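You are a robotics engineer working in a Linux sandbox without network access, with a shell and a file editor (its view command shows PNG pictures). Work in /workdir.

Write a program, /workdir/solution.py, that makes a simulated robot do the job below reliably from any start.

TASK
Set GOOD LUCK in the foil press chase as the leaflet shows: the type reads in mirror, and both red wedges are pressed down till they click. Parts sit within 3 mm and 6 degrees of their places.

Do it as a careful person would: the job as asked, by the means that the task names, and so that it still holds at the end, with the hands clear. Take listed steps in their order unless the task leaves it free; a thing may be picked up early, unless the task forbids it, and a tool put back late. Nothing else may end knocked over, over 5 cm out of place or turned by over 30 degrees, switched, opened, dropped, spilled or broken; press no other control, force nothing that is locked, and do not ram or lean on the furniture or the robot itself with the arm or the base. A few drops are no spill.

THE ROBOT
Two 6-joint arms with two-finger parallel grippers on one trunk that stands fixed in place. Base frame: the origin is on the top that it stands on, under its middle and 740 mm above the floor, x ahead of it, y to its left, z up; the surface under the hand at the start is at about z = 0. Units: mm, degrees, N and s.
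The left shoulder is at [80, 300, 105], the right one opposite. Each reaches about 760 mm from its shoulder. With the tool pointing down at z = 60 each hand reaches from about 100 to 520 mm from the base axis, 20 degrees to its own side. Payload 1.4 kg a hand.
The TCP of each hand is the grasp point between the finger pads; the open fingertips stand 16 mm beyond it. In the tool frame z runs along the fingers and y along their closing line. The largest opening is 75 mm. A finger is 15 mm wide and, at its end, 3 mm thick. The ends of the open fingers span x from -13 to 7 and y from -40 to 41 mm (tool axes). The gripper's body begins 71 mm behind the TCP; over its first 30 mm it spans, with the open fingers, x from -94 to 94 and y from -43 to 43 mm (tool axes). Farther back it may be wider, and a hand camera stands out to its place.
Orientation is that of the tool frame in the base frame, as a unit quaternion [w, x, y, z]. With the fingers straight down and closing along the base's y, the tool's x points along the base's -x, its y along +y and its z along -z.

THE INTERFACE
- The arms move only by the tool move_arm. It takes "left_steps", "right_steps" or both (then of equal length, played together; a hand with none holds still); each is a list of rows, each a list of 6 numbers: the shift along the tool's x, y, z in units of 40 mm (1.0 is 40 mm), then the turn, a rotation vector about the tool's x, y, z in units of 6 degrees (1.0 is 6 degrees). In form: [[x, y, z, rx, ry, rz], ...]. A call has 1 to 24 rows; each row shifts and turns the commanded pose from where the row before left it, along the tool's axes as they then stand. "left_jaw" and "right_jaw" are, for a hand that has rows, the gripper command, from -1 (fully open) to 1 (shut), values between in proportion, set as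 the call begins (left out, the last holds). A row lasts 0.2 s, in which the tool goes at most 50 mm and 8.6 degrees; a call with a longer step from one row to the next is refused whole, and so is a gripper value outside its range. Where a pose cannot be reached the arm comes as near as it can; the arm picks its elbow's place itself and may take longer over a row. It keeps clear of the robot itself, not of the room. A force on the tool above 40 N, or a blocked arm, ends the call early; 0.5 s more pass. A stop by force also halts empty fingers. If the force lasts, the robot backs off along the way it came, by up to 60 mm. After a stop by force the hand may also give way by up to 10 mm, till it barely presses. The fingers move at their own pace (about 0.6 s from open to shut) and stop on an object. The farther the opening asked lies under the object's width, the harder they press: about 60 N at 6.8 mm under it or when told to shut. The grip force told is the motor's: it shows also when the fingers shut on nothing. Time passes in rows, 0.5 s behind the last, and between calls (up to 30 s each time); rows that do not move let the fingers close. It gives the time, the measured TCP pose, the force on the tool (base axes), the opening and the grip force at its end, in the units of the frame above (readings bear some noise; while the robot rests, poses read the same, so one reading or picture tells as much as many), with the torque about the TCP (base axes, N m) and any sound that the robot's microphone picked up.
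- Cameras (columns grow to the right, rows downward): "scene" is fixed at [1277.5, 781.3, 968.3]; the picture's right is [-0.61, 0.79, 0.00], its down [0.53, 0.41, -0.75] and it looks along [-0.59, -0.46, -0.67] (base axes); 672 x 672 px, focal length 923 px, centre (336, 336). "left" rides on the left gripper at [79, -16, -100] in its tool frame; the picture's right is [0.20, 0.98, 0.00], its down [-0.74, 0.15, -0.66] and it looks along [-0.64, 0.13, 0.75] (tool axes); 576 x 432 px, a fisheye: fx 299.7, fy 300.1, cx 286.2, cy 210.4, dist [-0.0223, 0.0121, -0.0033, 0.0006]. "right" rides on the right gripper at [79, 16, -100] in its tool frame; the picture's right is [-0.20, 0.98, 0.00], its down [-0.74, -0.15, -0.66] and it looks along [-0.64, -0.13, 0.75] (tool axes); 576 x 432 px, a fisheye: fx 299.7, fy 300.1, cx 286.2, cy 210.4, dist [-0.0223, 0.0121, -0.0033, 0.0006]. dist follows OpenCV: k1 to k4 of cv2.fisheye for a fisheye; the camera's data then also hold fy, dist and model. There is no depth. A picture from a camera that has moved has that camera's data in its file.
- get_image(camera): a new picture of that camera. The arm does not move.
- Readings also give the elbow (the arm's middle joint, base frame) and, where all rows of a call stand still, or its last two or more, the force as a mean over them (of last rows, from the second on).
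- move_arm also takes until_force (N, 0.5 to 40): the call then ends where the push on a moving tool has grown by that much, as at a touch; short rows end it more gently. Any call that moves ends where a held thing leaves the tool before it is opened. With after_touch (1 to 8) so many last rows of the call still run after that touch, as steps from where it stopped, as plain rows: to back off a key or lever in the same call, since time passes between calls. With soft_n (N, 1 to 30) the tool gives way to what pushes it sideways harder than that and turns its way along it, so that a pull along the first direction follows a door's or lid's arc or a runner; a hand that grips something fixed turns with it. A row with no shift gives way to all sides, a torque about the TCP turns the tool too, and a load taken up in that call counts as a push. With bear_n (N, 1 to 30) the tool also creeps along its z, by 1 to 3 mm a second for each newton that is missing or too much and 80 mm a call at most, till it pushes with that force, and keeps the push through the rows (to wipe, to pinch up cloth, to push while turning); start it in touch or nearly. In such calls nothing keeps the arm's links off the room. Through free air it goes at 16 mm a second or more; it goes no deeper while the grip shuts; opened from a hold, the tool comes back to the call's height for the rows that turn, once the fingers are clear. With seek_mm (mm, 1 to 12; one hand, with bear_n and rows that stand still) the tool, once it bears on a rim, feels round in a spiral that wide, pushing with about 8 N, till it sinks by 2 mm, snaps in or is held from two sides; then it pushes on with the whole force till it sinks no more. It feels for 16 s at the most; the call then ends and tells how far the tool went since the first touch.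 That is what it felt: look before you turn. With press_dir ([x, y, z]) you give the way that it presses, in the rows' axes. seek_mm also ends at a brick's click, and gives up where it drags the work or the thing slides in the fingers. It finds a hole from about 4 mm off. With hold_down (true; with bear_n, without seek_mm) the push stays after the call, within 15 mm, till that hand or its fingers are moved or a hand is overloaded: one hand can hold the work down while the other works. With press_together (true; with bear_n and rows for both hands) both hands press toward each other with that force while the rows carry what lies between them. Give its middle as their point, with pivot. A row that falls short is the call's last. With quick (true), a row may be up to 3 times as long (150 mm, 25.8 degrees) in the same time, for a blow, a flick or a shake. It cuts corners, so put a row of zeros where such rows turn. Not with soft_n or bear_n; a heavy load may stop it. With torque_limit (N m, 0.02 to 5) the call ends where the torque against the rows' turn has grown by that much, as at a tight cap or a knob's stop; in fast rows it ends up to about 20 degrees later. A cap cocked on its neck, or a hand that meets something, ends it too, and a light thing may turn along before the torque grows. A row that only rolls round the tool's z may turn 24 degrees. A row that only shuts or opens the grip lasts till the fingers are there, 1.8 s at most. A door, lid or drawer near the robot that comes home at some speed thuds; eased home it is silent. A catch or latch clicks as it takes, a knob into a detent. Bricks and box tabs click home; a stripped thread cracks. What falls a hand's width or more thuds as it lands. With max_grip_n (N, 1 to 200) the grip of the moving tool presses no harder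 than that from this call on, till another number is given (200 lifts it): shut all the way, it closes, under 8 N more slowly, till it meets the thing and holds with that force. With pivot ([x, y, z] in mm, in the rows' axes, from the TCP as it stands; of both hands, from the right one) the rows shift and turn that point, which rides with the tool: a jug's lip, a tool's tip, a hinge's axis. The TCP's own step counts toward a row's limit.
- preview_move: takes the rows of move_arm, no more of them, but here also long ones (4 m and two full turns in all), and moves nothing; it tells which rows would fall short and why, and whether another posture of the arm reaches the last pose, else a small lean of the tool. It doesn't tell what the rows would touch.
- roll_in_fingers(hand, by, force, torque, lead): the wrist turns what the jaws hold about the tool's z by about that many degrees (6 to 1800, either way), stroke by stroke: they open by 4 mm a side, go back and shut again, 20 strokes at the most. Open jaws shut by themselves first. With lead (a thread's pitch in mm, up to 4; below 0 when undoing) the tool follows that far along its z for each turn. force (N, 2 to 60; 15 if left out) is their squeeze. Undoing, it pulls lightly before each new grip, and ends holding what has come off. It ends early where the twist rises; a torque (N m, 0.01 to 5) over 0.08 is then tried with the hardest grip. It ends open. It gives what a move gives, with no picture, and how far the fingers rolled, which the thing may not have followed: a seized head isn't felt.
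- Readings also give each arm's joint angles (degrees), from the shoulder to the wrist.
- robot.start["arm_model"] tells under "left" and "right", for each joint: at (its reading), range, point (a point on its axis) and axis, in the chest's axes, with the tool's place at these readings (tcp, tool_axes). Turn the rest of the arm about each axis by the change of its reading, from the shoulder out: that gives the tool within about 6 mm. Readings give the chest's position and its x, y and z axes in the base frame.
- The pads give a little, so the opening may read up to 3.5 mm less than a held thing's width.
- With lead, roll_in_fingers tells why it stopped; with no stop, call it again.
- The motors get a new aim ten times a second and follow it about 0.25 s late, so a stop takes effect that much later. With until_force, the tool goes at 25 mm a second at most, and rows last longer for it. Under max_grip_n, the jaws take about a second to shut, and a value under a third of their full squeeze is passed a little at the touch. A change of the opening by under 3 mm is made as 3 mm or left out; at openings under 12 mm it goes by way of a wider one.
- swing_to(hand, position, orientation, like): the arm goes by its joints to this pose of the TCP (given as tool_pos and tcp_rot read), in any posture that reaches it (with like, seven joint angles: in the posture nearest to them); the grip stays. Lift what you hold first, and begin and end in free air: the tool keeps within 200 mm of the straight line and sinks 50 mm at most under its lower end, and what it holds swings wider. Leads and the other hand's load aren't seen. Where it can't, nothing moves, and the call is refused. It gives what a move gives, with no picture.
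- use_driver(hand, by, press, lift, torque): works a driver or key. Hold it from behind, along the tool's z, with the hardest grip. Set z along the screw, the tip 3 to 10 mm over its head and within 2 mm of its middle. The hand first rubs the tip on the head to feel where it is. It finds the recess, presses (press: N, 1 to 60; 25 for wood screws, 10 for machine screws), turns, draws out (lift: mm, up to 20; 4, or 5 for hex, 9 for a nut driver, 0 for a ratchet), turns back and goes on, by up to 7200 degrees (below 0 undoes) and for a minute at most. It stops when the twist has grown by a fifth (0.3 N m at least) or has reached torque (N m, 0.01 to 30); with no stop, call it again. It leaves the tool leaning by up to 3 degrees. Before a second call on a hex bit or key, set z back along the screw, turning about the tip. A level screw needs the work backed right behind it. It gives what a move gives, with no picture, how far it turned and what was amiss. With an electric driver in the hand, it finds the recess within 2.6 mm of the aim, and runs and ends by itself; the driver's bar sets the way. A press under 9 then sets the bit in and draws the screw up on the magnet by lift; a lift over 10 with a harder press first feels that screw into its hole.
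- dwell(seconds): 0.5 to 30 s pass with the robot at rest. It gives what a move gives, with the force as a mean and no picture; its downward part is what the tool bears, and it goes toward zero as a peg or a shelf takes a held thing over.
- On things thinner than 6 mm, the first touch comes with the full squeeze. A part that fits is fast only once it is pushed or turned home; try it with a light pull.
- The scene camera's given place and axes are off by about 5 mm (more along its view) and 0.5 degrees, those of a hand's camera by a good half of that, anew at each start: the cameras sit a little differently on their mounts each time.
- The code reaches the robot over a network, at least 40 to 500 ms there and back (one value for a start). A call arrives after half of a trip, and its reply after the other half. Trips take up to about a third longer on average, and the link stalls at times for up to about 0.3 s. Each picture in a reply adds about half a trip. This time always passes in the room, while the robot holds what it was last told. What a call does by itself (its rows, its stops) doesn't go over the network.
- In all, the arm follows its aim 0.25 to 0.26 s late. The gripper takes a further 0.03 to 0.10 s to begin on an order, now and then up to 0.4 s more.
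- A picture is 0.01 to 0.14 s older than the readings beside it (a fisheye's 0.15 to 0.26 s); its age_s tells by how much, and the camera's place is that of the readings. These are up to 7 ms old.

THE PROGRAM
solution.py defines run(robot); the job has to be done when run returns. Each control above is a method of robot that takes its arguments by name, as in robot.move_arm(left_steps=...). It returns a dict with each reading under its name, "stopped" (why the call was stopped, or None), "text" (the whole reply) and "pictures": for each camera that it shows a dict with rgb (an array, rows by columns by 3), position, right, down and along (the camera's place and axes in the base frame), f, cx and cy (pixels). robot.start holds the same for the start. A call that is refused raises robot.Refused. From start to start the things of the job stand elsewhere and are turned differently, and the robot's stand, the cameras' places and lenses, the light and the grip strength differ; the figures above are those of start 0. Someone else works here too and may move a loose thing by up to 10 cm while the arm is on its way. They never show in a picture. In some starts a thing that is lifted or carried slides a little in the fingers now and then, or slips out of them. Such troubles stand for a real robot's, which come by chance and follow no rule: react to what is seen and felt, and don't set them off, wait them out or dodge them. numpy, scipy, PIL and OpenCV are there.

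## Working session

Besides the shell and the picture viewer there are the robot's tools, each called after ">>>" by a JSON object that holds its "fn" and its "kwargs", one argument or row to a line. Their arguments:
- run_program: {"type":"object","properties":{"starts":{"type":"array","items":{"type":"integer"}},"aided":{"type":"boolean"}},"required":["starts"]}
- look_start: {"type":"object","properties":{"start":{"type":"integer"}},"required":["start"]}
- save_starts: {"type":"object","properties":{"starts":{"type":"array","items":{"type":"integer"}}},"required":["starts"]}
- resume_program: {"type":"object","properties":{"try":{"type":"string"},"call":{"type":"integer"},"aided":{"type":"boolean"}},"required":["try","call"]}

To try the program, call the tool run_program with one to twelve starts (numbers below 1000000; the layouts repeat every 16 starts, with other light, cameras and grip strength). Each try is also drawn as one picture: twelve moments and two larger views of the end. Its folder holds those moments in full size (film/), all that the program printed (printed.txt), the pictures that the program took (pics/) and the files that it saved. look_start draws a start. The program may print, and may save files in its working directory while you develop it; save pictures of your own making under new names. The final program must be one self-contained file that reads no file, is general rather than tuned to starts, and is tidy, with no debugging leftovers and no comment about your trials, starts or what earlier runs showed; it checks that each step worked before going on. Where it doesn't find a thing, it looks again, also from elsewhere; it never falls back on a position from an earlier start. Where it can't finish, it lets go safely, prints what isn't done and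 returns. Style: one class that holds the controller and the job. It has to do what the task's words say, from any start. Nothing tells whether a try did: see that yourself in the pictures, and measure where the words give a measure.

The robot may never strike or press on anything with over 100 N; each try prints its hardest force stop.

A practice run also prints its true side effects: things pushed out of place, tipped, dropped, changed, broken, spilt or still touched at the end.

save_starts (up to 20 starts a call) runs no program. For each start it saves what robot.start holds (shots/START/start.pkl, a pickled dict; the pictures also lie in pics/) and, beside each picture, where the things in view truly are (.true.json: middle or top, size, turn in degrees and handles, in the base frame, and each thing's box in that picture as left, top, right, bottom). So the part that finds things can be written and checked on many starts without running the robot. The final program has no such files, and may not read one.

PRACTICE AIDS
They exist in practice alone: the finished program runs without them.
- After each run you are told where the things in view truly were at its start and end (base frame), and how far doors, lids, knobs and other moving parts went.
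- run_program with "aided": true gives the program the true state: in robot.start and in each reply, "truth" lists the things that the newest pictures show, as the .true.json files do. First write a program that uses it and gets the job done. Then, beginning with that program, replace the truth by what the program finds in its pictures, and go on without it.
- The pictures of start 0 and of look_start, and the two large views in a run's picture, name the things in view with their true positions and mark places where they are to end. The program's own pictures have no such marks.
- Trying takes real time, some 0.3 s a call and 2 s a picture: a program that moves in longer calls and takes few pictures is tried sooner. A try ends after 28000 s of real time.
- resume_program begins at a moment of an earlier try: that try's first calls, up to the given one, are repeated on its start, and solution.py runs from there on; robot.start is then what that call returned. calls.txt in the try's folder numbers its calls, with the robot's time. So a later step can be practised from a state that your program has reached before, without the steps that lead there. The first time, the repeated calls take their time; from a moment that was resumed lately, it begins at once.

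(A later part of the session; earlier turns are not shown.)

```bash
cd /workdir && cat src/f_motion.py src/g_plan2.py
```

```text
    # ------------------------------------------------------------ moving

    def take_reply(self, reply):
        self.reply = reply
        self.joints = {hand: solve(hand, self.reading(hand)) for hand in SIDE}
        self.clicks += "snap" in reply.get("heard", "")

    def send(self, hand, poses, step=40.0, rest=1, **options):
        """Leads the commanded pose through these poses, given as they read. Tells why it stopped, if it did."""
        path = [self.command[hand]]
        for pose in poses:
            start, whole = path[-1], untwist(invert(path[-1]) @ pose)
            count = int(max(np.linalg.norm(whole[:3]) / step, np.linalg.norm(whole[3:]) / min(8, step / 2))) + 1
            path += [start @ twist(whole * (i + 1) / count) for i in range(count)]
        path += [path[-1]] * rest
        for first in range(0, len(path) - 1, 24):
            piece = path[first:first + 25]
            self.take_reply(self.robot.move_arm(**{hand + "_steps": rows_between(piece)}, **options))
            self.command[hand] = self.reading(hand) if self.reply["stopped"] else piece[-1]
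            part = self.held[hand]
            if part and not self.grips(hand, part.width):
                self.forget(part)
                raise RuntimeError(f"the {part.name} slipped out of the fingers")
            if self.reply["stopped"]:
                break
        return self.reply["stopped"]

    def grips(self, hand, width):
        return -4.5 < self.reply[hand + "_opening"] - width < 3

    def arrived(self, hand):
        """Whether a hand in free air has followed its command. The command is known only as a sum of
        rows, so it is drawn towards the reading each time."""
        length, angle = gap(self.command[hand], self.reading(hand))
        followed = length < 10 and angle < 3
        lag = untwist(invert(self.command[hand]) @ self.reading(hand))
        self.command[hand] = self.command[hand] @ twist(lag * (0.5 if followed else 1))
        return followed and not self.reply["stopped"]

    def set_jaw(self, hand, opening):
        self.send(hand, [], rest=1, **{hand + "_jaw": float(1 - 2 * opening / WIDEST)})
        self.jaw[hand] = self.reply[hand + "_opening"]

    def read_as(self, hand, pose, force):
        """The command that brings the tool truly to this pose, and has it push there with this force."""
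        joints = joints_to_read(hand, pose, self.errors(hand))
        if leeway(joints) < -1:
            raise RuntimeError("out of reach")
        return arm_frames(hand, pushing(hand, joints, force))[3]

    def room(self, hand, without=None, parked=False):
        """What an arm has to keep clear of, each with its margin."""
        other = OTHER[hand]
        joints = joints_to_read(other, aimed(other, *PARKED), self.errors(other)) if parked else self.joints[other]
        balls = arm_balls(true_frames(other, joints, self.errors(other)), hand_balls(other, WIDEST)[:25])
        sideways = [self.middle_of(part)[1] for part in self.parts if part.name != "block"] + [0]
        walls = [(0, 0, 1, -1.5), (1, 0, 0, 110), (0, -1, 0, max(480, max(sideways) + 170)),
                 (0, 1, 0, max(480, 170 - min(sideways)))]
        planes = [np.tile(wall, (10, 1)) for wall in walls]
        groups = [(np.eye(4), POLE + TURRETS, 12), (np.eye(4), PLATES, 0)]
        for thing in self.parts + [self.chase, self.leaflet]:
            if thing and thing is not without and thing.where not in SIDE:
                margin = {"chase": 0.8, "leaflet": 12}.get(thing.shape.kind, 2.5 if thing.where == "bench" else 0.6)
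                groups.append((self.pose_of(thing), thing.shape.solids, margin))
        for pose, solids, margin in groups:
            planes += [np.resize(body.planes, (10, 4)) @ invert(pose) - [0, 0, 0, margin] for body in solids]
        return Record(planes=np.array(planes), balls=balls + [0, 0, 0, 24 if parked else 14])

    def clearance_at(self, hand, joints, tool_balls, room):
        """How far an arm keeps from the room, from its own upper arm and from the postures that are barred."""
        frames = true_frames(hand, joints, self.errors(hand))
        x, y, z, radius = carry_balls(invert(frames[0]) @ frames[3], tool_balls).T
        own = np.linalg.norm([x, y, z - z.clip(0, UPPER_ARM)], axis=0) - 0.5 * radius - 45
        barred = [4 * (np.linalg.norm((joints - posture) * [1, 1, 1, 0.7, 0.5, 0.3]) - 4) for posture in self.barred[hand]]
        return min(clearance(arm_balls(frames, tool_balls)[1:], room), own.min(), *barred)

    def bar(self, hand, pose):
        self.barred[hand].append(joints_to_read(hand, pose, self.errors(hand)))

    def allows(self, hand, path):
        """Asks the robot whether it would follow these joint angles near its own body; bars what it would not."""
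        poses = [self.command[hand]] + [arm_frames(hand, joints)[3] for joints in path]
        if not any(is_cramped(hand, joints) for joints in path):
            return True
        kept = np.unique(np.linspace(0, len(path), 25).round().astype(int))
        text = self.robot.preview_move(**{hand + "_steps": rows_between([poses[i] for i in kept])})["text"]
        short = re.search(r"fall short: row (\d+)", text)
        if short:
            self.barred[hand].append(path[kept[int(short[1])] - 1])
        return not short

    def sweep(self, hand, start, goal):
        """Joint angles from start to goal, a row apart, along which the tool's height changes evenly."""
        ends = [arm_frames(hand, joints)[3] for joints in (start, goal)]
        length, angle = gap(*ends)
        count = int(max(length / 30, angle / 7, np.abs(goal - start).max() / 7)) + 1
        path = []
        for share in np.linspace(0, 1, count + 1)[1:]:
            joints = start + share * (goal - start)
            pose = arm_frames(hand, joints)[3]
            pose[2, 3] = (1 - share) * ends[0][2, 3] + share * ends[1][2, 3]
            path.append(solve(hand, pose) if leeway(solve(hand, pose)) > 2 else joints)
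        return path

    def find_path(self, hand, goal):
        """A free way from here to a pose, as joint angles."""
        balls, room, errors = hand_balls(hand, max(self.jaw[hand], 25)), self.room(hand), self.errors(hand)
        if self.held[hand]:
            corners = self.held[hand].shape.solids[0].corners
            points = np.unique([a + share * (b - a) for a in corners for b in corners[:2] for share in (0, 0.3, 0.7)], axis=0)
            balls = np.r_[balls, carry_balls(self.held[hand].local, np.c_[points, np.zeros(len(points))])]
        here = self.tool(hand)
        stops = [here, goal] + [above(pose, height) for pose in (here, goal) for height in (20, 50)]
        swings = [self.joints[hand][0], solve(hand, goal)[0]]
        stops += [aimed(hand, self.random.uniform(min(swings) - 20, max(swings) + 20), *self.random.uniform(
            (170, 80, -110, -20), (400, 170, 110, 20))) for _ in range(70)]
        nodes = joints_to_read(hand, np.array(stops), errors)
        nodes[0] = self.joints[hand]
        if leeway(nodes[1]) < 0:
            raise RuntimeError("out of reach")
        if any(np.abs(nodes[1] - posture).max() < 2 for posture in self.barred[hand]):
            raise RuntimeError("the robot's body is in the way")
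        spare = [self.clearance_at(hand, joints, balls, room) if i < 2 or leeway(joints) > 3 else -1
                 for i, joints in enumerate(nodes)]
        kept = [i for i in range(len(nodes)) if i < 2 or spare[i] > 8]
        lengths = np.linalg.norm((nodes[kept, None] - nodes[kept]) * [1.5, 1.5, 1.2, 1, 1, 0.6], axis=-1) + 3
        legs = {}
        for _ in range(400):
            total, before = dijkstra(lengths, indices=1, return_predecessors=True)
            if not np.isfinite(total[0]):
                break
            chain = [0]
            while chain[-1] != 1:
                chain.append(before[chain[-1]])
            for a, b in zip(chain, chain[1:]):
                if (a, b) not in legs:
                    legs[a, b] = self.sweep(hand, nodes[kept[a]], nodes[kept[b]])
                    wanted = [min(7, spare[kept[a]] - 1)] + [7] * len(legs[a, b])
                    if any(self.clearance_at(hand, joints, balls, room) < least
                           for joints, least in zip(legs[a, b][:-1], wanted)):
                        lengths[a, b] = lengths[b, a] = 0
                        break
            else:
                return [joints for leg in zip(chain, chain[1:]) for joints in legs[leg]]
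        if spare[1] < 15:
            self.bar(hand, goal)
        raise RuntimeError("no free way")

    def travel(self, hand, goal, opening=None):
        """Takes a hand through free air to a pose; the other one is parked first."""
        self.park(OTHER[hand])
        self.working = hand
        self.drive(hand, goal, opening)

    def park(self, hand):
        if gap(self.tool(hand), aimed(hand, *PARKED))[0] > 40:
            self.drive(hand, aimed(hand, *PARKED))

    def drive(self, hand, goal, opening=None):
        paths = (self.find_path(hand, goal) for _ in range(6))
        poses = [arm_frames(hand, joints)[3] for joints in next((path for path in paths if self.allows(hand, path)), [])]
        if not poses:
            raise RuntimeError("the robot's body is in the way")
        stopped = self.send(hand, poses, 48, rest=2)
        if not self.arrived(hand):
            raise RuntimeError(stopped or "the arm fell short")
        if opening is not None and abs(opening - self.jaw[hand]) > 2:
            self.set_jaw(hand, opening)


    def choose(self, name, seat):
        """The part of this name that is easiest to set, or that lies in the way, and its next move if it has one."""
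        parts = [part for part in self.loose(name) if part.where == "chase"] or self.loose(name)
        for skew in (0, 15, -15, 30, -30, 42, -42):
            for _ in range(6):
                moves = [(part, self.plan(part, seat, skew)) for part in parts]
                moves = [(part, move) for part, move in moves if move]
                if not moves:
                    break
                part, move = min(moves, key=lambda pair: pair[1].count)
                if all(self.would_reach(move.hand, tool) for tool in (self.grasp_pose(part, move), move.goal @ move.grasp)):
                    return part, move
        return parts[0], None

    def grasp_pose(self, part, move):
        return skewed(self.pose_of(part) @ move.grasp, move.skew)

    def can_work(self, hand, tool, opening, room, spare=0.0, least=2.0):
        """Whether a hand can come down to a pose, for its joints and for the room."""
        joints = joints_to_read(hand, np.array([tool, above(tool, LIFT)]), self.errors(hand))
        return hand in self.outlook and leeway(joints).min() > least and self.is_free(hand, tool, opening, room, spare)

    # ------------------------------------------------------------ handling

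    def glide(self, hand, *poses, step=8.0, force=NONE):
        """Leads the tool along straight lines through true poses."""
        return self.send(hand, [self.read_as(hand, pose, force) for pose in poses], step)

    def settle(self, hand, pose):
        """Leads the tool to a pose in free air, anew while friction leaves it off. Tells whether it followed."""
        for _ in range(3):
            if gap(self.tool(hand), pose)[0] > 1.6:
                self.glide(hand, pose)
                if not self.arrived(hand):
                    return False
        return True

    def lead(self, part, *poses, **options):
        """Leads a held part through poses."""
        return self.glide(part.where, *[pose @ invert(part.local) for pose in poses], **options)

    def rise(self, hand):
        self.glide(hand, above(self.tool(hand), LIFT))
        self.arrived(hand)

    def grip(self, part, move):
        """Shuts the fingers on a loose part. Tells whether they have it."""
        hand, opening = move.hand, move.width + GAPE + abs(move.skew) / 2
        planned = self.grasp_pose(part, move)

        def stayed():
            return self.knows(part) and max(gap(planned, self.grasp_pose(part, move))) < 10

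        self.travel(hand, above(planned, LIFT), opening)
        if self.look(hand, True, part) is not part.seen and part.where == "chase":
            self.forget(part)
        if stayed() and part.name in TYPE and not part.face and not part.sure:
            self.inspect(part)
            return False
        if not stayed() or not self.can_work(hand, self.grasp_pose(part, move), opening, self.room(hand, part), -2.5, 0):
            return False
        self.glide(hand, self.grasp_pose(part, move))
        if not self.arrived(hand):
            self.bar(hand, planned)
            raise RuntimeError("the hand did not get down")
        for _ in range(3):
            self.look(hand, False, part)
            if not stayed() or gap(self.tool(hand), self.grasp_pose(part, move))[0] < 1.6:
                break
            self.settle(hand, self.grasp_pose(part, move))
        if stayed():
            self.set_jaw(hand, 0)
        if not stayed() or not self.grips(hand, move.width):
            self.set_jaw(hand, opening)
            self.forget(part)
            self.rise(hand)
            return False
        miss = untwist(invert(self.tool(hand) @ shift(z=PAD)) @ self.grasp_pose(part, move) @ shift(z=PAD))
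        part.grip = part.local = about(PAD * Z, twist(miss * [1, 0, 1, 0, 1, 0])) @ invert(move.grasp)
        part.where, part.width, self.held[hand] = hand, move.width, part
        return True

    def bring(self, part, pose):
        """Carries a held part to well above a pose, and looks."""
        self.travel(part.where, above(pose @ invert(part.local), LIFT))
        self.look(part.where)

    def release(self, part, gape):
        hand = part.where
        self.glide(hand, self.tool(hand))
        self.held[hand] = None
        self.set_jaw(hand, part.width + gape)

    def landing(self, part, rest, room, most):
        """Where to let go of a held part for it to come to this rest: tipped by a little, if the hand needs that."""
        grasp = invert(part.local)
        axis = (rest @ grasp)[:3, 1]
        for angle in (0, 3, -3, 6, -6, 10, -10, 20, -20, 35, -35) if abs(axis[2]) < 0.4 else ():
            pose = tipped(part.shape, rest, axis, angle)
            if abs(angle) <= most and self.can_work(part.where, pose @ grasp, part.width + GAPE, room, -0.7, 1):
                return pose
        return None

    def set_down(self, part, rest, most=10):
        """Puts a held part on the bench."""
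        hand = part.where
        pose = self.landing(part, rest, self.room(hand, parked=True), most)
        self.bring(part, rest if pose is None else pose)
        pose = self.landing(part, rest, self.room(hand), most)
        if pose is None:
            raise RuntimeError("no room to put it down")
        self.lead(part, shift(z=8) @ pose)
        self.lead(part, pose, step=4, force=-1.5 * Z)
        self.leave(part, 2 + gap(pose, rest)[1] / 4)

    def leave(self, part, doubt):
        """Lets go of a part that stands on the bench, and looks where it is. A letter that had toppled is read anew."""
        hand, landed, toppled = part.where, self.pose_of(part), part.name in TYPE and part.face
        self.release(part, GAPE)
        self.lay(part, landed, doubt)
        self.rise(hand)
        if toppled:
            self.forget(part)
        self.look(hand, True, None if toppled else part)

    def put_aside(self, part):
        """Puts a held part down wherever its hand can, upright if it can."""
        hand, room, spots = part.where, self.room(part.where, parked=True), self.free_spots(part)
        now = self.pose_of(part)
        for faces, most in (([0], 6), ([part.face, place_of(part.shape, now)[0]], 10), (range(len(FACES)), 35)):
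            rests = [lying(part.shape, face, np.r_[spot[:2], yaw]) for face in faces for spot in spots
                     for yaw in range(0, 360, 30)]
            for rest in sorted(rests, key=lambda rest: sum(gap(now, rest))):
                pose = self.landing(part, rest, room, most)
                if pose is not None and self.would_reach(hand, pose @ invert(part.local)):
                    return self.set_down(part, rest, most + 5)
        raise RuntimeError(f"no place for the {part.name}")

    def plan_drag(self, part):
        """A slight hold on a part, and a stroke that draws it over the bench towards the chase."""
        pose, middle = self.pose_of(part), self.middle_of(part)
        inward = unit((self.middle_of(self.chase) - middle) * [1, 1, 0])
        ends = carry(pose, [part.shape.middle + x * X for x in ((-55, 0, 55) if part.name == "bar" else (0,))])
        rooms = {hand: self.room(hand, part, parked=True) for hand in SIDE}
        others = Record(planes=rooms["left"].planes[1:], balls=rooms["left"].balls)
        strokes = [carry(turn(Z, bend), DRAG * inward) for bend in (0, 25, -25, 50, -50, 85, -85)]
        strokes = [stroke for stroke in strokes if clearance(np.array(
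            [np.r_[(end + share * stroke)[:2], 5, 17] for end in ends for share in (0.3, 0.65, 1)]), others) > 0]
        for hand in sorted(SIDE, key=lambda hand: np.linalg.norm(middle - ROOT[hand])):
            draws = self.random.uniform(-1, 1, (12000, 7))
            for spread in (0.2, 0.1, 0.05, 0.03, 0.02, 0.02):
                nips = make_nips(part.shape, part.face, draws)
                tools = skewed(pose @ nips.poses, nips.skews)
                room = leeway(joints_to_read(hand, np.array([tools, above(tools, LIFT)]), self.errors(hand))).min(0)
                faults = nips.faults + (1.6 - room).clip(0)
                if sum(faults == 0) > 1000:
                    break
                best = draws[np.argsort(faults, kind="stable")[:300]]
                draws = self.random.normal(np.tile(best, (40, 1)), spread).clip(-1, 1)
            costs = nips.costs + (10 - room).clip(0) / 4
            for index in sorted(np.nonzero(faults == 0)[0][:1500], key=costs.__getitem__):
                tool, opening = tools[index], nips.widths[index] + GAPE + abs(nips.skews[index]) / 2
                for stroke in strokes if self.can_work(hand, tool, opening, rooms[hand], 0, 1.5) else ():
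                    if (all(self.can_work(hand, shift(*share * stroke) @ tool, opening, rooms[hand]) for share in (0.5, 1))
                            and self.would_reach(hand, tool)):
                        return Record(hand=hand, grasp=nips.poses[index], width=nips.widths[index],
                                      skew=nips.skews[index], stroke=stroke)
        raise RuntimeError("it is out of reach")

    def drag(self, part):
        """Draws a part that no hand can take up to where one can."""
        move = self.plan_drag(part)
        if self.grip(part, move):
            self.glide(move.hand, shift(*move.stroke + Z) @ self.tool(move.hand))
            self.leave(part, 5)

    # ------------------------------------------------------------ in the chase

    def facing(self, part, pose):
        """Half a turn for a part that serves either way round and points against the chase's x."""
        return turn(Z, 180 * (part.name in TWO_WAY and pose[:3, 0] @ self.pose_of(self.chase)[:3, 0] < 0))

    def offset(self, part, seat):
        """How far a part is from its seat, in the chase's axes."""
        pose = self.pose_of(part)
        return untwist(invert(self.pose_of(self.chase) @ seat) @ pose @ self.facing(part, pose))

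    def row_end(self, seat):
        """How far the row of a seat is filled."""
        return min([part.local[0, 3] - part.shape.size[0] / 2 for part in self.parts
                    if part.seat is not None and part.seat[1, 3] == seat[1, 3]], default=POCKET[0])

    def stages(self, part, seat, attempt):
        """A part's way into its seat: the stages that get it between the walls, and those that get it home.

        Each is an offset from the seat (along the row, outwards, up), a roll, pitch and yaw, and a push.
        The part goes in tilted, low edge first, and that edge is led against the wall before it comes level."""
        depth = RIM - FLOOR
        if part.name == "bar":
            inside = -3.0 - attempt
            return [(stage, (0, 0, 0)) for stage in (
                (inside, inside, depth + 3, 8, 3.5, 0), (inside, inside, depth - 4.5, 8, 3.5, 0),
                (5, 5, depth - 5, 8, 3.5, 0), (4, 1.5, depth - 5, 8, 0, 1.2), (3, 3, depth - 6, 8, 0, -1.2),
                (0, 0, depth - 7, 0, 0, 0), (0, 0, -4, 0, 0, 0))], []
        touch, inside = self.row_end(seat) - seat[0, 3] - part.shape.size[0] / 2, -4.0 - attempt / 2
        x = (0.3, -1.2, 1.8)[attempt] if part.name == "wedge" else min(touch, 0) - 4.5 - attempt
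        entry = [((x, inside, depth + 4.5, 7, 0, 0), (0, 0, 0)), ((x, inside, depth - 1.5, 7, 0, 0), (0, 0, -2)),
                 ((x, 0.5, depth - 2, 7, 0, 0), (0, 3 + attempt / 2, -2)), ((x, 0, depth - 6, 4, 0, 0), (0, 1, -2.5)),
                 ((x, 0, 0, 0, 0, 0), (0, 0, -2))]
        if part.name == "wedge":
            beside = ((x - 2, inside, depth + 4.5, 7, 0, 0), (0, 0, 0))
            return [beside] + entry + [((0.3, 0, 0, 0, 0, 0), (0, 0, -5))], []
        return entry, [((0, 0, 0, 0, 0, 0), (3, 0, -0.5)), ((0, 0, 0, 0, 0, 0), (1, 0, -1.5))]

    def enter(self, part, seat, attempt):
        """Leads a held part from above into its seat. Tells whether it got there."""
        hand, side, way = part.where, np.sign(seat[1, 3]) or 1, self.facing(part, self.pose_of(part))
        pivot = np.array([1, side, 0]) * part.shape.size / 2 * (part.name == "bar")
        entry, home = self.stages(part, seat, attempt)

        def pose_at(x, y, z, roll, pitch, yaw):
            tilt = turn(Z, side * yaw) @ turn(Y, pitch) @ turn(X, -side * roll)
            return self.pose_of(self.chase) @ seat @ shift(x, side * y, z) @ about(pivot, tilt) @ way

        def go_through(stages):
            for stage, (along, outwards, up) in stages:
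                force = self.pose_of(self.chase)[:3, :3] @ (along, side * outwards, up)
                self.lead(part, pose_at(*stage), step=2.5, force=force)

        self.lead(part, shift(z=13) @ pose_at(*entry[0][0]), pose_at(*entry[0][0]))
        self.arrived(hand)
        self.look(hand, False)
        self.settle(hand, pose_at(*entry[0][0]) @ invert(part.local))
        go_through(entry[1:])
        _, across, up = self.offset(part, seat)[:3]
        if up > (4.5 if part.name == "wedge" else 3.5) or abs(across) > 3:
            return False
        go_through(home)
        if part.name == "wedge":
            self.press(hand, self.tool(hand))
        return True

    def press(self, hand, pose):
        """Bears down with the tool at a pose, harder and harder, till a click is heard. Then it eases off."""
        clicks = self.clicks
        for force in range(6, PRESS + 10, 3):
            stopped = self.glide(hand, pose, step=4, force=-force * Z)
            strayed = np.linalg.norm((self.tool(hand) - pose)[:3, 3] / (12, 12, 25)) > 1
            if stopped or strayed or self.clicks > clicks or self.reply[hand + "_wrist_force"][2] > PRESS:
                break
        self.glide(hand, shift(z=0 if self.clicks > clicks else 3) @ self.tool(hand), step=6)

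    def is_seated(self, part, seat):
        along, across, up, *turns = np.abs(self.offset(part, seat))
        return along < 7 and across < 2.5 and up < (6.5 if part.name == "wedge" else 5) and max(turns) < 8

    def insert(self, part, seat, goal):
        """Sets a held part into the chase, and looks whether it sits."""
        hand = part.where
        self.bring(part, goal)
        over = overhang(part.shape, invert(part.local), self.facing(part, goal)[0, 0])
        if (not self.can_work(hand, goal @ invert(part.local), part.width + RELEASE, self.room(hand), -3.5, 0)
                or over > {"wedge": 0.8, "type": 3.5}.get(part.shape.kind, np.inf)):
            raise RuntimeError("it is held awry")
        for attempt in range(3):
            if self.enter(part, seat, attempt):
                break
            self.rise(hand)
            self.look(hand)
        else:
            raise RuntimeError("it would not go in")
        local = invert(self.pose_of(self.chase)) @ self.pose_of(part)
        self.release(part, RELEASE)
        part.where, part.local, part.face, part.seat, part.seen = "chase", local, 0, seat, None
        self.rise(hand)
        self.look(hand)
        if not self.survey(lambda: part.seen, self.middle_of(part), 40, 4):
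            self.forget(part)
            raise RuntimeError("it was not seen in the chase")
        part.seat = seat if self.is_seated(part, seat) else None

    def lock(self, wedge, attempt):
        """Presses a wedge that has not clicked yet on its middle, with one edge of the shut fingertips."""
        room = {hand: self.room(hand, wedge, parked=True) for hand in SIDE}

        def pose_at(yaw, lean):
            top = wedge.seat @ shift(-0.5, (0, 2.5, -2.5)[attempt], wedge.shape.size[2] + 2)
            edge_of_tips = shift(-6 if lean < 0 else 7.5, 0, -TIP)
            return self.pose_of(self.chase) @ top @ turn(Z, yaw) @ turn(Y, lean) @ DOWN @ edge_of_tips

        for least, lean, hand, yaw in product((12, 4), (-20, -30, 20), (self.working, OTHER[self.working]),
                                              (90, -90, 135, -135, 180, 45, -45, 0)):
            if self.can_work(hand, pose_at(yaw, lean), 0, room[hand], least=least) and self.would_reach(hand, pose_at(yaw, lean)):
                break
        else:
            raise RuntimeError("no hand can press it")
        self.travel(hand, above(pose_at(yaw, lean), 25), 0)
        for height in (10, 4):
            self.look(hand, False)
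            self.settle(hand, shift(z=height) @ pose_at(yaw, lean))
        self.glide(hand, pose_at(yaw, lean), step=2.5, force=-3 * Z)
        self.press(hand, self.tool(hand))
        self.rise(hand)
```

```bash
cd /workdir && cat src/e_state.py
```

```text
class TypeSetter:
    """Keeps a map of the bench, works the arms and sets the type."""

    def __init__(self, robot):
        self.robot, self.reply = robot, robot.start
        self.command = {hand: self.reading(hand) for hand in SIDE}
        self.joints = {hand: solve(hand, self.command[hand]) for hand in SIDE}
        self.pictured = dict(self.joints)
        self.mount = dict(MOUNT)
        self.jaw = {hand: self.reply[hand + "_opening"] for hand in SIDE}
        self.held = {hand: None for hand in SIDE}
        self.barred = {hand: [] for hand in SIDE}
        self.chase = self.leaflet = None
        self.parts, self.views, self.last_seen, self.clicks, self.misses = [], {}, {}, 0, 0
        self.outlook, self.stands, self.scanned, self.working = {}, [], np.zeros(len(BENCH), bool), None
        self.random = np.random.default_rng(0)
        # One Kalman filter holds the errors of the arms and of the scene camera, and the things' places.
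        self.state, self.covariance = np.zeros(0), np.zeros((0, 0))
        self.slots = {hand: self.add_states(ERROR_MEANS, ERROR_SIZES) for hand in SIDE}
        self.slots["scene"] = self.add_states(np.zeros(6), [5, 5, 12, 0.5, 0.5, 0.5])
        for hand in SIDE:
            self.learn(lambda errors: true_frames(hand, self.joints[hand], errors)[3, :3, 3], self.slots[hand],
                       self.command[hand][:3, 3], 5 ** 2 * np.eye(3))

    # ------------------------------------------------------------ the map

    def add_states(self, values, sizes):
        slots = len(self.state) + np.arange(len(values))
        self.state = np.r_[self.state, values]
        self.covariance = np.pad(self.covariance, (0, len(values)))
        self.covariance[slots, slots] = np.square(sizes)
        return slots

    def learn(self, predict, slots, measured, noise, limit=np.inf):
        """Takes in a measurement, unless it surprises by more than the limit."""
        state, across = self.state, self.covariance[:, slots]
        for _ in range(3):
            value, jacobian = slopes(predict, state[slots])
            news = measured - value + jacobian @ (state - self.state)[slots]
            weight = np.linalg.inv(jacobian @ across[slots] @ jacobian.T + noise)
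            state = self.state + across @ jacobian.T @ weight @ news
        if news @ weight @ news > limit:
            return False
        self.state = state
        self.covariance = self.covariance - across @ jacobian.T @ weight @ jacobian @ across.T
        return True

    def loosen(self, hand):
        """The joints' play is known the less, the farther they have turned since the last picture."""
        slots = self.slots[hand][PLAY]
        kept = np.exp(-np.abs(self.joints[hand] - self.pictured[hand]) / 6 - 0.03)
        self.state[slots] *= kept
        self.covariance[slots] *= kept[:, None]
        self.covariance[:, slots] *= kept
        self.covariance[slots, slots] += (1 - kept ** 2) * ERROR_SIZES[PLAY] ** 2
        self.pictured[hand] = self.joints[hand]

    def errors(self, hand):
        return self.state[self.slots[hand]]

    def reading(self, hand):
        w, x, y, z = self.reply[hand + "_tcp_rot"]
        pose = shift(*self.reply[hand + "_tool_pos"])
        pose[:3, :3] = Rotation.from_quat([x, y, z, w]).as_matrix()
        return pose

    def tool(self, hand):
        """Where the tool truly is."""
        return true_frames(hand, self.joints[hand], self.errors(hand))[3]

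    def new_thing(self, name, shape, pose):
        thing = Record(name=name, shape=shape, slots=self.add_states(np.zeros(3), np.zeros(3)), seen=None, seat=None,
                       clicked=False)
        self.lay(thing, pose)
        return thing

    def lay(self, thing, pose, doubt=100.0):
        """Notes that a thing lies on the bench at about this pose."""
        thing.where, thing.sure = "bench", False
        thing.face, self.state[thing.slots] = place_of(thing.shape, pose)
        self.covariance[thing.slots] = self.covariance[:, thing.slots] = 0
        self.covariance[thing.slots, thing.slots] = doubt ** 2

    def knows(self, part):
        return any(part is other for other in self.parts)

    def forget(self, part):
        self.last_seen[part.name] = self.middle_of(part)
        self.parts = [other for other in self.parts if other is not part]
        self.held = {hand: None if held is part else held for hand, held in self.held.items()}

    def pose_of(self, thing):
        if thing.where == "bench":
            return lying(thing.shape, thing.face, self.state[thing.slots])
        return (self.pose_of(self.chase) if thing.where == "chase" else self.tool(thing.where)) @ thing.local

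    def middle_of(self, thing):
        return carry(self.pose_of(thing), thing.shape.middle)

    # ------------------------------------------------------------ looking

    def camera_pose(self, view, errors):
        if view.camera == "scene":
            return view.read @ twist(errors)
        return true_frames(view.camera, view.joints, errors)[3] @ self.mount[view.camera]

    def take_view(self, camera, picture=None):
        view = self.views[camera] = make_view(picture or self.robot.get_image(camera=camera)["pictures"][camera])
        view.camera, view.read = camera, view.pose
        if camera in SIDE:
            view.joints = self.joints[camera] = solve(camera, view.read @ invert(MOUNT[camera]))
            view.fingers = fingers_shape(self.reply[camera + "_opening"])
            self.loosen(camera)
        self.aim(view)
        for hand in SIDE:
            if hand != camera:
                frames = true_frames(hand, self.joints[hand], self.errors(hand))
                cover_balls(view, arm_balls(frames, hand_balls(hand, self.jaw[hand])))
        return view

    def aim(self, view):
        """Gives a view the camera's pose as it is now known, and what stands in its way."""
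        view.pose = self.camera_pose(view, self.state[self.slots[view.camera]])
        view.blockers = [(np.eye(4), POLE[:1] + TURRETS)]
        if view.camera in SIDE:
            view.blockers.append((view.pose @ invert(self.mount[view.camera]), view.fingers.solids))

    def neighbours(self, thing, point):
        things = [part for part in self.parts if part.name != "block"] + [self.chase, self.leaflet]
        return [(self.pose_of(other), other.shape.solids) for other in things if other and other is not thing
                and (other.shape.kind == "leaflet" or np.linalg.norm((self.middle_of(other) - point)[:2]) < 200)]

    def hidden_by_leaflet(self, camera, points, margin):
        if not self.leaflet:
            return np.zeros(len(points), bool)
        back = invert(self.pose_of(self.leaflet))
        return is_hidden(carry(back, camera[:3, 3]), carry(back, points), LEAFLET.solids, margin)

    def find_fingers(self, view):
        """Finds how the camera sits on the gripper, from the outline of the fingers."""
        hand = view.camera
        tool = view.pose @ invert(MOUNT[hand])
        poses = [shift(*depth * view.pose[:3, 2]) @ tool for depth in range(-9, 10, 3)]
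        fit = best_fit(view, view.fingers, poses, 9, (3, 3, 4, 0.25, 0.25, 0.25), (), tool)
        if fit and fit.quality > 0.7:
            self.mount[hand] = invert(fit.pose) @ view.pose
            self.aim(view)
            self.outlook[hand] = cv2.erode(view.clear & 1 - silhouette(view, fit.pose, view.fingers.solids),
                                           np.ones((31, 31)), borderValue=0)

    def note(self, view, thing, fit, limit=np.inf):
        """Learns from where a view shows a thing on the bench."""
        seen_from, middle = view.pose, carry(fit.pose, thing.shape.middle)
        sight = np.r_[middle - view.pose[:3, 3], 0, 0, 0]
        range_error, sizes = {"chase": (0.001, [0.1] * 3 + [0.08] * 3), "leaflet": (0.01, [2] * 3 + [0.7] * 3),
                              "bar": (0.03, [0.7] * 3 + [3, 3, 0.5])}.get(thing.shape.kind, (0.015, [0.4] * 3 + [3, 3, 1]))
        noise = fit.covariance + np.diag(np.square(sizes)) + range_error ** 2 * np.outer(sight, sight)

        def miss(values):
            pose = seen_from @ invert(self.camera_pose(view, values[:-3])) @ lying(thing.shape, thing.face, values[-3:])
            return untwist(about(-middle, pose @ invert(fit.pose)))

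        taken = self.learn(miss, np.r_[self.slots[view.camera], thing.slots], np.zeros(6), noise, limit)
        self.aim(view)
        return taken

    def doubt(self, view, thing):
        """How far a thing may show from where it is expected: three shifts and three turns."""
        slots = np.r_[self.slots[view.camera], thing.slots]
        middle, back = self.middle_of(thing), invert(self.pose_of(thing))

        def miss(values):
            pose = view.pose @ invert(self.camera_pose(view, values[:-3])) @ lying(thing.shape, thing.face, values[-3:])
            return untwist(about(-middle, pose @ back))

        jacobian = slopes(miss, self.state[slots])[1]
        return np.sqrt(np.diag(jacobian @ self.covariance[np.ix_(slots, slots)] @ jacobian.T))

    def track(self, view, thing, sought=False):
        """Looks for a thing where it was. A part that is plainly gone is struck off the map."""
        pose, shape, middle = self.pose_of(thing), thing.shape, self.middle_of(thing)
        others = self.neighbours(thing, middle)
        edges = visible_edges(view, shape, pose, others)
        is_part = shape.kind not in ("chase", "leaflet")
        if edges.share < (0.6 if is_part and not sought else 0.25) or (is_part and not sought and not in_range(view, middle)):
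            return
        doubt = self.doubt(view, thing)
        turns = np.arange(-1, 1.01, 0.25) * 2.5 * doubt[5] if doubt[5] > 1 else [0]
        poses = [about(middle, turn(Z, angle)) @ pose for angle in turns]
        fit = thing.name != "block" and best_fit(view, shape, poses, 3 * doubt[:3].max() + 3,
                                                 2 * doubt + [2, 2, 2, 0.5, 0.5, 3], others, pose)
        plain = (edges.share > 0.9 and in_range(view, middle) and (sought or is_close(view, middle) or not thing.sure)
                 and not (shape.kind == "spacer" and is_shaded(view, pose, shape)))
        close = plain and is_close(view, middle)
        if fit and close and not thing.sure and shape.kind in ("wedge", "spacer"):
            _, rival = recognise(view, shape.kind, middle, others) or (None, None)
            if likelier(fit, rival) is rival and gap(fit.pose, rival.pose)[1] > 15:
                fit = rival
                self.lay(thing, fit.pose)
        if fit and (shape.kind != "type" or thing.face or not plain or reads_as(view, thing.name, fit.pose)):
            if not self.note(view, thing, fit, 30 if is_part else 80) and is_part:
                self.lay(thing, fit.pose)
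                self.note(view, thing, fit)
            thing.seen, thing.sure = view, thing.sure or close
        elif is_part and plain:
            self.forget(thing)

    def covers(self, view):
        """What a view is known to show, but for the chase."""
        return [(np.eye(4), PLATES)] + [(self.pose_of(thing), thing.shape.solids) for thing in self.parts + [self.leaflet]
                                        if thing and (thing.where != "bench" or thing.seen is view or thing is self.leaflet)]

    def add_part(self, view, name, fit, instead=()):
        """Puts a part on the map, in the stead of others and of the unknown blocks at its place."""
        part, chase = self.new_thing(name, SHAPES[name], fit.pose), self.pose_of(self.chase)
        self.parts = [old for old in self.parts if all(old is not other for other in instead) and not (
            old.name == "block" and np.linalg.norm(self.middle_of(old) - self.middle_of(part)) < 25)] + [part]
        part.seen, part.sure = view, fit.share > 0.9 and is_close(view, self.middle_of(part))
        if is_level(part.shape, fit.pose) and distance(self.middle_of(part)[None] * [1, 1, 0], [(chase, CHASE.solids)]) > 0.1:
            self.note(view, part, fit)
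        else:
            part.where, part.local = "chase", invert(chase) @ fit.pose
        return part

    def discover(self, view):
        """Adds the parts on the bench that a view shows and the map lacks; what it can't tell is an unknown block."""
        for kind, point in find_spots(view, self.covers(view) + [(self.pose_of(self.chase), CHASE.solids)]):
            around = [part for part in self.parts if part.where not in SIDE
                      and np.linalg.norm(self.middle_of(part) - point) < (75 if kind == "bar" else 20)]
            near = [part for part in around if part.where == "bench" and part.shape.kind == kind and part.name != "block"]
            if (any(part.seen is view or part.sure and not is_close(view, point) for part in near)
                    or kind in ("spacer", "bar") and self.hidden_by_leaflet(view.pose, point[None], 10)):
                continue
            others = self.neighbours(near[0] if near else None, point)
            found = recognise(view, kind, point, others)
            if found and found[1].share > 0.8:
                self.add_part(view, *found, near)
            elif kind in ("type", "wedge") and not around:
                self.parts.append(self.new_thing("block", SHAPES["block"], shift(*point[:2])))
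                self.lay(self.parts[-1], shift(*point[:2]), 5)

    def find_fallen(self, view, name):
        """Adds a missing part that a view shows toppled, or on the chase."""
        chase, covers = (self.pose_of(self.chase), CHASE.solids), self.covers(view)
        spots = find_spots(view, covers + [chase]) + find_spots(view, covers + [(chase[0], LABEL)] * (name == "spacer"), chase)
        fits = [fit_fallen(view, name, point, self.neighbours(None, point)) for kind, point in spots
                if kind == SHAPES[name].kind and is_close(view, point)]
        fits = [fit for fit in fits if fit]
        if fits:
            self.add_part(view, name, max(fits, key=lambda fit: fit.worth))

    def find_held(self, view, thorough):
        """Measures how a held part sits between the fingers."""
        part, tool = self.held[view.camera], view.pose @ invert(self.mount[view.camera])
        others, last = self.neighbours(part, tool[:3, 3]), tool @ part.local
        poses = [tool @ about(PAD * Z, turn(Y, angle)) @ part.local for angle in range(-12, 13, 4)]
        fit = not thorough and best_fit(view, part.shape, [last], 3, (1.5, 0.5, 1, 0.5, 1, 0.5), others, last, axes=tool)
        fit = fit or best_fit(view, part.shape, poses, 4, (3, 0.5, 1.5, 0.5, 4, 0.5), others, tool @ part.grip,
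                              axes=tool, least=0.4)
        if thorough and not fit and part.name != "spacer":
            poses = [tool @ shift(z=slide) @ about(PAD * Z, turn(Y, angle)) @ part.local
                     for angle in range(-42, 43, 6) for slide in (0, 6)]
            fit = best_fit(view, part.shape, poses, 10, (6, 0.5, 6, 0.5, 12, 0.5), (), tries=6, axes=tool)
            part.grip = invert(tool) @ fit.pose if fit else part.grip
        if fit:
            part.local, part.seen = invert(tool) @ fit.pose, view

    def find_seated(self, view, part, sought):
        """Measures how a part lies in the chase. One that was seen in its seat can only have slid along the row."""
        chase, pose = self.pose_of(self.chase), self.pose_of(part)
        others = self.neighbours(part, pose[:3, 3])
        rest = pose if part.seat is None else chase @ shift(self.offset(part, part.seat)[0]) @ part.seat @ self.facing(part, pose)
        if visible_edges(view, part.shape, rest, others).share < 0.25 or not in_range(view, pose[:3, 3]):
            return
        poses = [pose] + [shift(*along * chase[:3, 0]) @ rest for along in (0, -3, 3, -6, 6, -9) if part.seat is not None]
        spread = (3, 3, 3, 4, 4, 4) if part.seat is None else (6, 2, 2.5, 5, 5, 5) if sought else (6, 1, 0.5, 1, 1, 2)
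        fit = best_fit(view, part.shape, poses, 6 if part.seat is None else 3, spread, others, rest, axes=chase,
                       least=0.3 if part.name == "bar" else 0.45)
        if fit:
            part.local, part.seen = invert(chase) @ fit.pose, view

    def look(self, hand, thorough=True, sought=None):
        """Takes a picture with a hand's camera and brings the map up to date."""
        view = self.take_view(hand)
        if self.held[hand]:
            self.find_held(view, thorough)
        self.track(view, self.chase)
        if sought:
            (self.track if sought.where == "bench" else self.find_seated)(view, sought, True)
        if thorough:
            if self.leaflet:
                self.track(view, self.leaflet)
            for part in sorted(self.parts, key=lambda part: np.linalg.norm(self.middle_of(part) - view.pose[:3, 3])):
                if part.where == "bench" and part is not sought:
                    self.track(view, part)
                elif part.where == "chase" and part is not sought and self.chase.seen is view:
                    self.find_seated(view, part, part.seen is None)
            self.discover(view)
            self.scanned |= self.shown(hand, self.tool(hand)) > 0.3
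        return view
```

```bash
cd /workdir && cat dev/harness.py && cat dev/x11.py && cat dev/sum.sh dev/tr.sh && N=50 W=170 T=tail dev/tr.sh 035_start75 '.'
```

```text
# ======== development harness (not part of the final program)
import pickle, os, time, traceback, base64, zlib, sys
np.set_printoptions(precision=2, suppress=True, linewidth=200)
TRACE = []
LOOKS = {}
SAVE_LOOKS = True


_print = print
def print(*a, **k):
    _print(*a, **k); say('PRINT', *a)


def say(*a, **k):
    TRACE.append(' '.join(map(str, a)))
    with open(TRACE_FILE, 'a') as f: f.write(TRACE[-1] + '\n')


TRACE_FILE = 'trace.txt'


class Logged:
    def __init__(s, robot):
        s.r, s.log, s.n, s.truth = robot, [], 0, None
        s.Refused = robot.Refused
        s.start = robot.start
        s.truth = robot.start.get('truth')
        s.log.append(('start', {}, s.strip(robot.start)))

    def strip(s, r):
        r = dict(r)
        r['pictures'] = {c: {**p, 'rgb': cv2.imencode('.png', p['rgb'])[1]} for c, p in r.get('pictures', {}).items()}
        return r

    def __getattr__(s, name):
        def call(**k):
            s.n += 1
            try:
                r = getattr(s.r, name)(**k)
            except s.Refused as e:
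                s.log.append((name, k, ('refused', str(e)))); say('REFUSED', e); raise
            s.log.append((name, k, s.strip(r)))
            if r.get('truth'): s.truth = r['truth']
            if name == 'preview_move':
                if 'short' in r['text']: say(f'  [{s.n}] preview', r['text'][:110])
            elif name != 'get_image':
                if r.get('stopped'): say(f'  [{s.n}] STOPPED', r['stopped'])
                for key in r:
                    if 'sound' in key or 'heard' in key: say(f'  [{s.n}]', key, r[key])
            return r
        return call


def overlay(J, view, tag=''):
    im = view.image.astype(np.uint8)[..., ::-1].copy()
    im = cv2.resize(im, None, fx=2, fy=2, interpolation=cv2.INTER_CUBIC)
    for t in J.parts + [J.chase, J.leaflet]:
        if t:
            for a in visible_edges(view, t.shape, J.pose_of(t)).pixels:
                cv2.circle(im, tuple(np.round(((a + .5) * 2 - .5) * 16).astype(int)), 14,
                           (255, 255, 0) if t.seen is view else (0, 0, 255), -1, cv2.LINE_AA, 4)
    cv2.putText(im, f'{J.robot.n} {tag}', (3, 22), 0, .8, (0, 255, 255), 2)
    os.makedirs(DBG, exist_ok=True)
    cv2.imwrite(f'{DBG}/{J.robot.n:04d}.jpg', im, [cv2.IMWRITE_JPEG_QUALITY, 85])


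def describe(a):
    if isinstance(a, Record):
        if hasattr(a, 'shape'): return f'<{a.name}>'
        if hasattr(a, 'stroke'): return f'<{a.hand} nip {a.grasp[:3, 3].round()} z {a.grasp[:3, 2].round(2)} skew {a.skew:.0f} stroke {a.stroke.round()}>'
        if hasattr(a, 'grasp'): return f'<{a.hand} lean {np.degrees(np.arctan2(-a.grasp[2,0], -a.grasp[2,2])):.0f} seats {a.seats} n {a.count} skew {a.skew} goal {a.goal[:2,3].round()}>'
        return '<rec>'
    if isinstance(a, np.ndarray) and a.shape == (4, 4): return f'{a[:3,3].round(1)}h{heading(a[:,0]):.0f}'
    if callable(a): return "fn"
    if isinstance(a, (list, tuple)): return " ".join(map(describe, a))
    return str(a)[:60]


def traced(name):
    old = getattr(TypeSetter, name, None)
    if not old: return
    def new(J, *a, **k):
        t0 = time.process_time()
        say(f"[{J.robot.n}] {J.reply['clock']:.0f}s > {name}", *map(describe, a), flush=True)
        try:
            r = old(J, *a, **k)
        except RuntimeError as e:
            say(f'[{J.robot.n}] ! {name} raised', e); raise
        if r is not None or name == 'plan': say(f'[{J.robot.n}] < {name}', describe(r), f'cpu {time.process_time() - t0:.1f}')
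        return r
    setattr(TypeSetter, name, new)


_look = TypeSetter.look
def look(J, hand, *a, **k):
    old = list(J.parts)
    if SAVE_LOOKS: LOOKS[J.robot.n + 1] = (freeze(J), hand, [[i for i, p in enumerate(J.parts) if p is x] if isinstance(x, Record) else x for x in a])
    t0 = time.process_time()
    v = _look(J, hand, *a, **k)
    isin = lambda p, l: any(p is o for o in l)
    new = [(p.name, p.face, *J.middle_of(p)[:2].round().astype(int).tolist()) for p in J.parts if not isin(p, old)]
    gone = [p.name for p in old if not isin(p, J.parts)]
    say(f'  [{J.robot.n}] look {hand}', describe(J.tool(hand)), 'C' if J.chase.seen is v else '-', 'L' if J.leaflet and J.leaflet.seen is v else '-',
          ' '.join(p.name + {'bench': '', 'chase': '*'}.get(p.where, '^') for p in J.parts if p.seen is v and isin(p, old)), f'NEW {new}' if new else '', f'GONE {gone}' if gone else '', f'{time.process_time() - t0:.1f}s')
    overlay(J, v)
    return v
TypeSetter.look = look
for _n in ('find_fixtures', 'survey', 'plan', 'grip', 'plan_drag', 'set_down', 'insert', 'set_part', 'lock', 'check', 'let_go', 'drag', 'put_aside', 'recover', 'inspect', 'add_part_no', 'drive_no', 'enter', 'advance_no'): traced(_n)
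DBG = 'dbg'


def show_map(J):
    for p in J.parts: say('   ', p.name, p.where, p.face, J.middle_of(p).round(1), round(heading(J.pose_of(p)[:, 0]), 1))
    say('    chase', J.state[J.chase.slots], 'leaflet', J.leaflet and J.state[J.leaflet.slots])
    for h in SIDE: say('   ', h, J.errors(h))


def freeze(J):
    d = dict(vars(J)); d.pop('robot'); d['stands'] = []
    d['views'] = {c: Record(**{k: x for k, x in vars(v).items() if k in ('bend', 'focal', 'centre', 'camera')}) for c, v in J.views.items()}
    import copy
    d = copy.copy(d); memo = {}
    def cp(t):
        if t is None: return None
        if id(t) not in memo: memo[id(t)] = Record(**{**vars(t), 'seen': None, 'shape': None})
        return memo[id(t)]
    d['parts'] = [cp(p) for p in J.parts]; d['chase'] = cp(J.chase); d['leaflet'] = cp(J.leaflet)
    d['held'] = {h: cp(p) for h, p in J.held.items()}
    d['reply'] = {k: x for k, x in J.reply.items() if k != 'pictures'}
    return zlib.compress(pickle.dumps(d), 1)


def thaw(J, blob):
    vars(J).update(pickle.loads(zlib.decompress(blob)))
    for p in J.parts: p.shape = SHAPES[p.name]; p.clicked = getattr(p, 'clicked', False); p.sure = getattr(p, 'sure', True)
    J.chase.shape = CHASE; J.chase.sure = True
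    if J.leaflet: J.leaflet.shape = LEAFLET; J.leaflet.sure = True


def checkpoint(J):
    os.makedirs('ck', exist_ok=True)
    open(f'ck/{J.robot.n}.bin', 'wb').write(freeze(J)); say(f'[{J.robot.n}] checkpoint')


_lead = TypeSetter.lead
def lead(J, part, *a, **k):
    r = _lead(J, part, *a, **k); h = part.where; seat = J.dev_seat
    if np.linalg.norm(J.offset(part, seat)[:3]) < 25: say(f'    [{J.robot.n}] stage', part.name, 'at', J.offset(part, seat).round(1), 'F', (J.pose_of(J.chase)[:3, :3].T @ J.reply[h + '_wrist_force']).round(1), 'open', J.reply[h + '_opening'])
    return r
TypeSetter.lead = lead
_send = TypeSetter.send
def send(J, *a, **k):
    try: return _send(J, *a, **k)
    except RuntimeError as e: say(f'[{J.robot.n}] !!', e); raise
TypeSetter.send = send
_set_part = TypeSetter.set_part
def set_part(J, *a):
    if J.is_set(a[1]): return
    checkpoint(J); J.dev_seat = a[1]
    r = _set_part(J, *a)
    for p in J.parts:
        if p.seat is a[1] or p.seat is not None and (p.seat == a[1]).all(): say(f'[{J.robot.n}] SEATED', p.name, J.offset(p, p.seat).round(1))
    return r
TypeSetter.set_part = set_part
_held = TypeSetter.find_held
def find_held(J, view, *a):
    p = J.held[view.camera]; g = p.grip; r = _held(J, view, *a)
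    if p.where in SIDE: say('    held', p.name, p.seen is view, untwist(about(-PAD * Z, p.local @ invert(g))).round(1), 'WIDE' * (g is not p.grip))
    return r
TypeSetter.find_held = find_held


def experiment(J):
    J.do_job()


def run(robot):
    R = Logged(robot)
    J = TypeSetter(R)
    try:
        if STATE:
            thaw(J, base64.b64decode(STATE)); R.n = STATE_CALL
        experiment(J)
    except Exception:
        say(traceback.format_exc()); print(traceback.format_exc()[-600:])
    finally:
        try: show_map(J)
        except Exception: pass
        pickle.dump(R.log, open('log.pkl', 'wb')); pickle.dump(LOOKS, open('looks.pkl', 'wb'))


_fit_fallen = fit_fallen
def fit_fallen(view, name, point, others):
    t0 = time.process_time(); f = _fit_fallen(view, name, point, others); shape = SHAPES[name]
    say('    fallen?', point[:2].round(), f and (carry(f.pose, shape.middle).round(1), 'up', f.pose[2, :3].round(2), 'face', place_of(shape, f.pose)[0], round(float(f.score), 2), round(f.quality, 2)), f'{time.process_time() - t0:.1f}s')
    return f
_read_side = read_side
def read_side(view, name, pose, *a):
    f = _read_side(view, name, pose, *a)
    if f: say('    read_side', f and (carry(f.pose, SHAPES[name].middle).round(1), 'letter towards', f.pose[:3, 2].round(2), round(float(f.score), 2), round(f.quality, 2)))
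    return f
# practice drops: lets go of each part once, somewhere on its way
DROP_P, DROP_ONLY = 1.0, None
def practise_drops(J, seed):
    rng = np.random.default_rng(seed); R = J.robot; done = set(); raw = R.__getattr__('move_arm')
    def move_arm(**k):
        hand = 'left' if 'left_steps' in k else 'right'; part = J.held[hand]; rows = k[hand + '_steps']
        callers = [f.name for f in traceback.extract_stack()]
        key = J.dev_seat.tobytes() if part else None
        if part and key not in done and (DROP_ONLY is None or part.name in DROP_ONLY) and ('drive' in callers and len(rows) > 3 or 'rise' in callers and 'advance' in callers and 'insert' not in callers and rng.random() < 0.15):
            done.add(key)
            if rng.random() < DROP_P:
                cut = int(np.clip(round(rng.uniform(0.2, 1.15) * (len(rows) - 2)), 1, len(rows) - 1))
                say(f'[{R.n}] DROP', part.name, cut, len(rows))
                raw(**{hand + '_steps': rows[:cut]})
                raw(**{hand + '_steps': rows[cut:cut + 2], hand + '_jaw': float(1 - 2 * (part.width + 6) / WIDEST)})
                r = raw(**{hand + '_steps': [[0] * 6], hand + '_jaw': 1.0})
                J.take_reply(r); J.command[hand] = J.reading(hand)
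                if r[hand + '_opening'] < 5: return {**r, 'stopped': 'held thing left'}
                return r
        return raw(**k)
    R.move_arm = move_arm


def experiment(J):
    practise_drops(J, int(abs(J.reply['left_tool_pos'][2]) * 1000) + J.robot.n)
    J.do_job()
#!/bin/bash
for d in /workdir/runs/$1*; do echo -n "$(basename $d | cut -d_ -f2): "; grep -E '> enter|< enter|!! the|WIDE|raised|STOPPED|> lock|> drag|DROP|> inspect|< check|> put_aside|> set_down|< grip False|PRINT|Error' $d/trace.txt | sed -E 's/.*> enter <([a-zA-Z]+)>.*/ \1/; s/.*< enter True.*/+/; s/.*< enter False.*/-/; s/^\[([0-9]+)\] !! the (.*) slipped.*/[\1 SLIP \2]/; s/.*! set_part raised.*//; s/^\[([0-9]+)\] ! (\S+) raised (.*)/[\1 \2: \3]/; s/.*held (\S+) .*WIDE/[WIDE \1]/; s/.*STOPPED.*held thing.*//; s/ *\[([0-9]+)\] STOPPED.*/[\1 STOP]/; s/.*> lock.*/!/; s/.*> drag.*/(drag)/; s/^\[([0-9]+)\] DROP.*//; s/.*> inspect.*/i/; s/.*< check (\w+).*/ check=\1/; s/.*> put_aside.*/(aside)/; s/.*> set_down.*/./; s/^\[([0-9]+)\] < grip False.*/(\1 nogrip)/; s/PRINT GOOD.*/ OK/' | tr -d '\n' | cut -c1-${W:-700}; echo; done
#!/bin/bash
# tr.sh [run-prefix] [grep-pattern] : trace without the map dump, at most $N lines
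d=$(ls -d /workdir/runs/${1}* | tail -1); echo $d; grep -v -E '^    \S+ (bench|chase) [0-9]|^    (left|right|chase) \[|checkpoint' $d/trace.txt | grep -E "${2:-.}" | cut -c1-${W:-170} | ${T:-head} -n ${N:-70}
/workdir/runs/035_start75
    held spacer True [ 1.6 -0.2 -0.7 -0.2 -3.3  0.3] 
  [182] look right [453.4 -97.4  74. ]h180 C L K U wedge wedge spacer^ bar*   0.5s
[182] 257s > enter <spacer> [52.3 22.   6. ]h0 0
    [183] stage spacer at [-4.6 -3.5 15.9 -6.7  0.   0.1] F [ 0.9  1.2 -0.2] open 24.3
    held spacer True [ 1.8  0.1 -0.9 -0.5 -3.4  0.5] 
  [184] look right [449.9 -95.4  48.5]h-179 C - spacer^   0.1s
    [186] stage spacer at [-4.7 -3.6  8.3 -7.   0.1  0.1] F [0.7 1.  2.2] open 24.3
    [187] stage spacer at [-6.5  1.6  4.  -6.9  0.6 -0. ] F [-1.3 -4.6  0.2] open 24.1
    [188] stage spacer at [-6.   0.   1.2 -4.8 -0.  -0.1] F [2.1 1.  2.5] open 24.1
    [189] stage spacer at [-5.5 -1.3  0.3 -0.9  0.2 -0.2] F [0.8 1.6 2.6] open 24.1
    [190] stage spacer at [ 1.  -1.9  0.3 -0.6 -0.4 -0.1] F [-2.3  1.1  1.6] open 24.1
    [191] stage spacer at [-0.1 -1.1  0.4 -0.4 -0.2 -0.1] F [-0.2  1.2  2.7] open 24.1
[191] < enter True cpu 0.2
  [195] look right [452.6 -95.4  69.5]h-180 C L K U O wedge wedge T spacer* bar*   0.4s
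[195] 278s > survey fn [452.49 -95.35  16.24] 40 4
[195] < survey <rec> cpu 0.0
[195] SEATED spacer [-1.  -0.1  0.7 -0.6 -1.6 -0.2]
[195] 278s > set_part spacer [ 52.3 -22.    6. ]h0
[195] 278s > survey fn [ 401.44 -117.18   16.  ] 300 30 spacer
[195] < survey <spacer> cpu 0.0
[195] 278s > plan <spacer> [ 52.3 -22.    6. ]h0 0
[195] < plan <left lean -40 seats False n 2 skew 0 goal [280. -50.]> cpu 1.5
[197] 283s > grip <spacer> <left lean -40 seats False n 2 skew 0 goal [280. -50.]>
[197] ! grip raised no free way
[197] 283s > recover
[197] 283s > survey fn [ 401.44 -117.18   16.  ] 300 30 spacer
[197] < survey <spacer> cpu 0.0
[197] 283s > plan <spacer> [ 52.3 -22.    6. ]h0 0
[197] < plan <left lean -40 seats False n 2 skew 0 goal [280. -50.]> cpu 1.6
[198] 283s > grip <spacer> <left lean -40 seats False n 2 skew 0 goal [280. -50.]>
[198] ! grip raised no free way
[198] 283s > recover
[198] 283s > survey fn [ 401.44 -117.18   16.  ] 300 30 spacer
[198] < survey <spacer> cpu 0.0
[198] 283s > plan <spacer> [ 52.3 -22.    6. ]h0 0
[198] < plan <left lean -40 seats False n 2 skew 0 goal [280. -50.]> cpu 1.5
[199] 283s > grip <spacer> <left lean -40 seats False n 2 skew 0 goal [280. -50.]>
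[199] ! grip raised no free way
[199] 283s > recover
[199] 283s > survey fn [ 401.44 -117.18   16.  ] 300 30 spacer
[199] < survey <spacer> cpu 0.0
[199] 283s > plan <spacer> [ 52.3 -22.    6. ]h0 0
[199] < plan <left lean -40 seats False n 2 skew 0 goal [280. -50.]> cpu 1.7
[200] 283s > grip <spacer> <left lean -40 seats False n 2 skew 0 goal [280. -50.]>
[200] ! grip raised no free way
[200] ! set_part raised the spacer: no free way
PRINT Stopped: the spacer: no free way
[200] 283s > let_go
[200] 283s > recover
PRINT Not done: spacer, G, O, O, D, L, U, C, K, wedge, wedge
```

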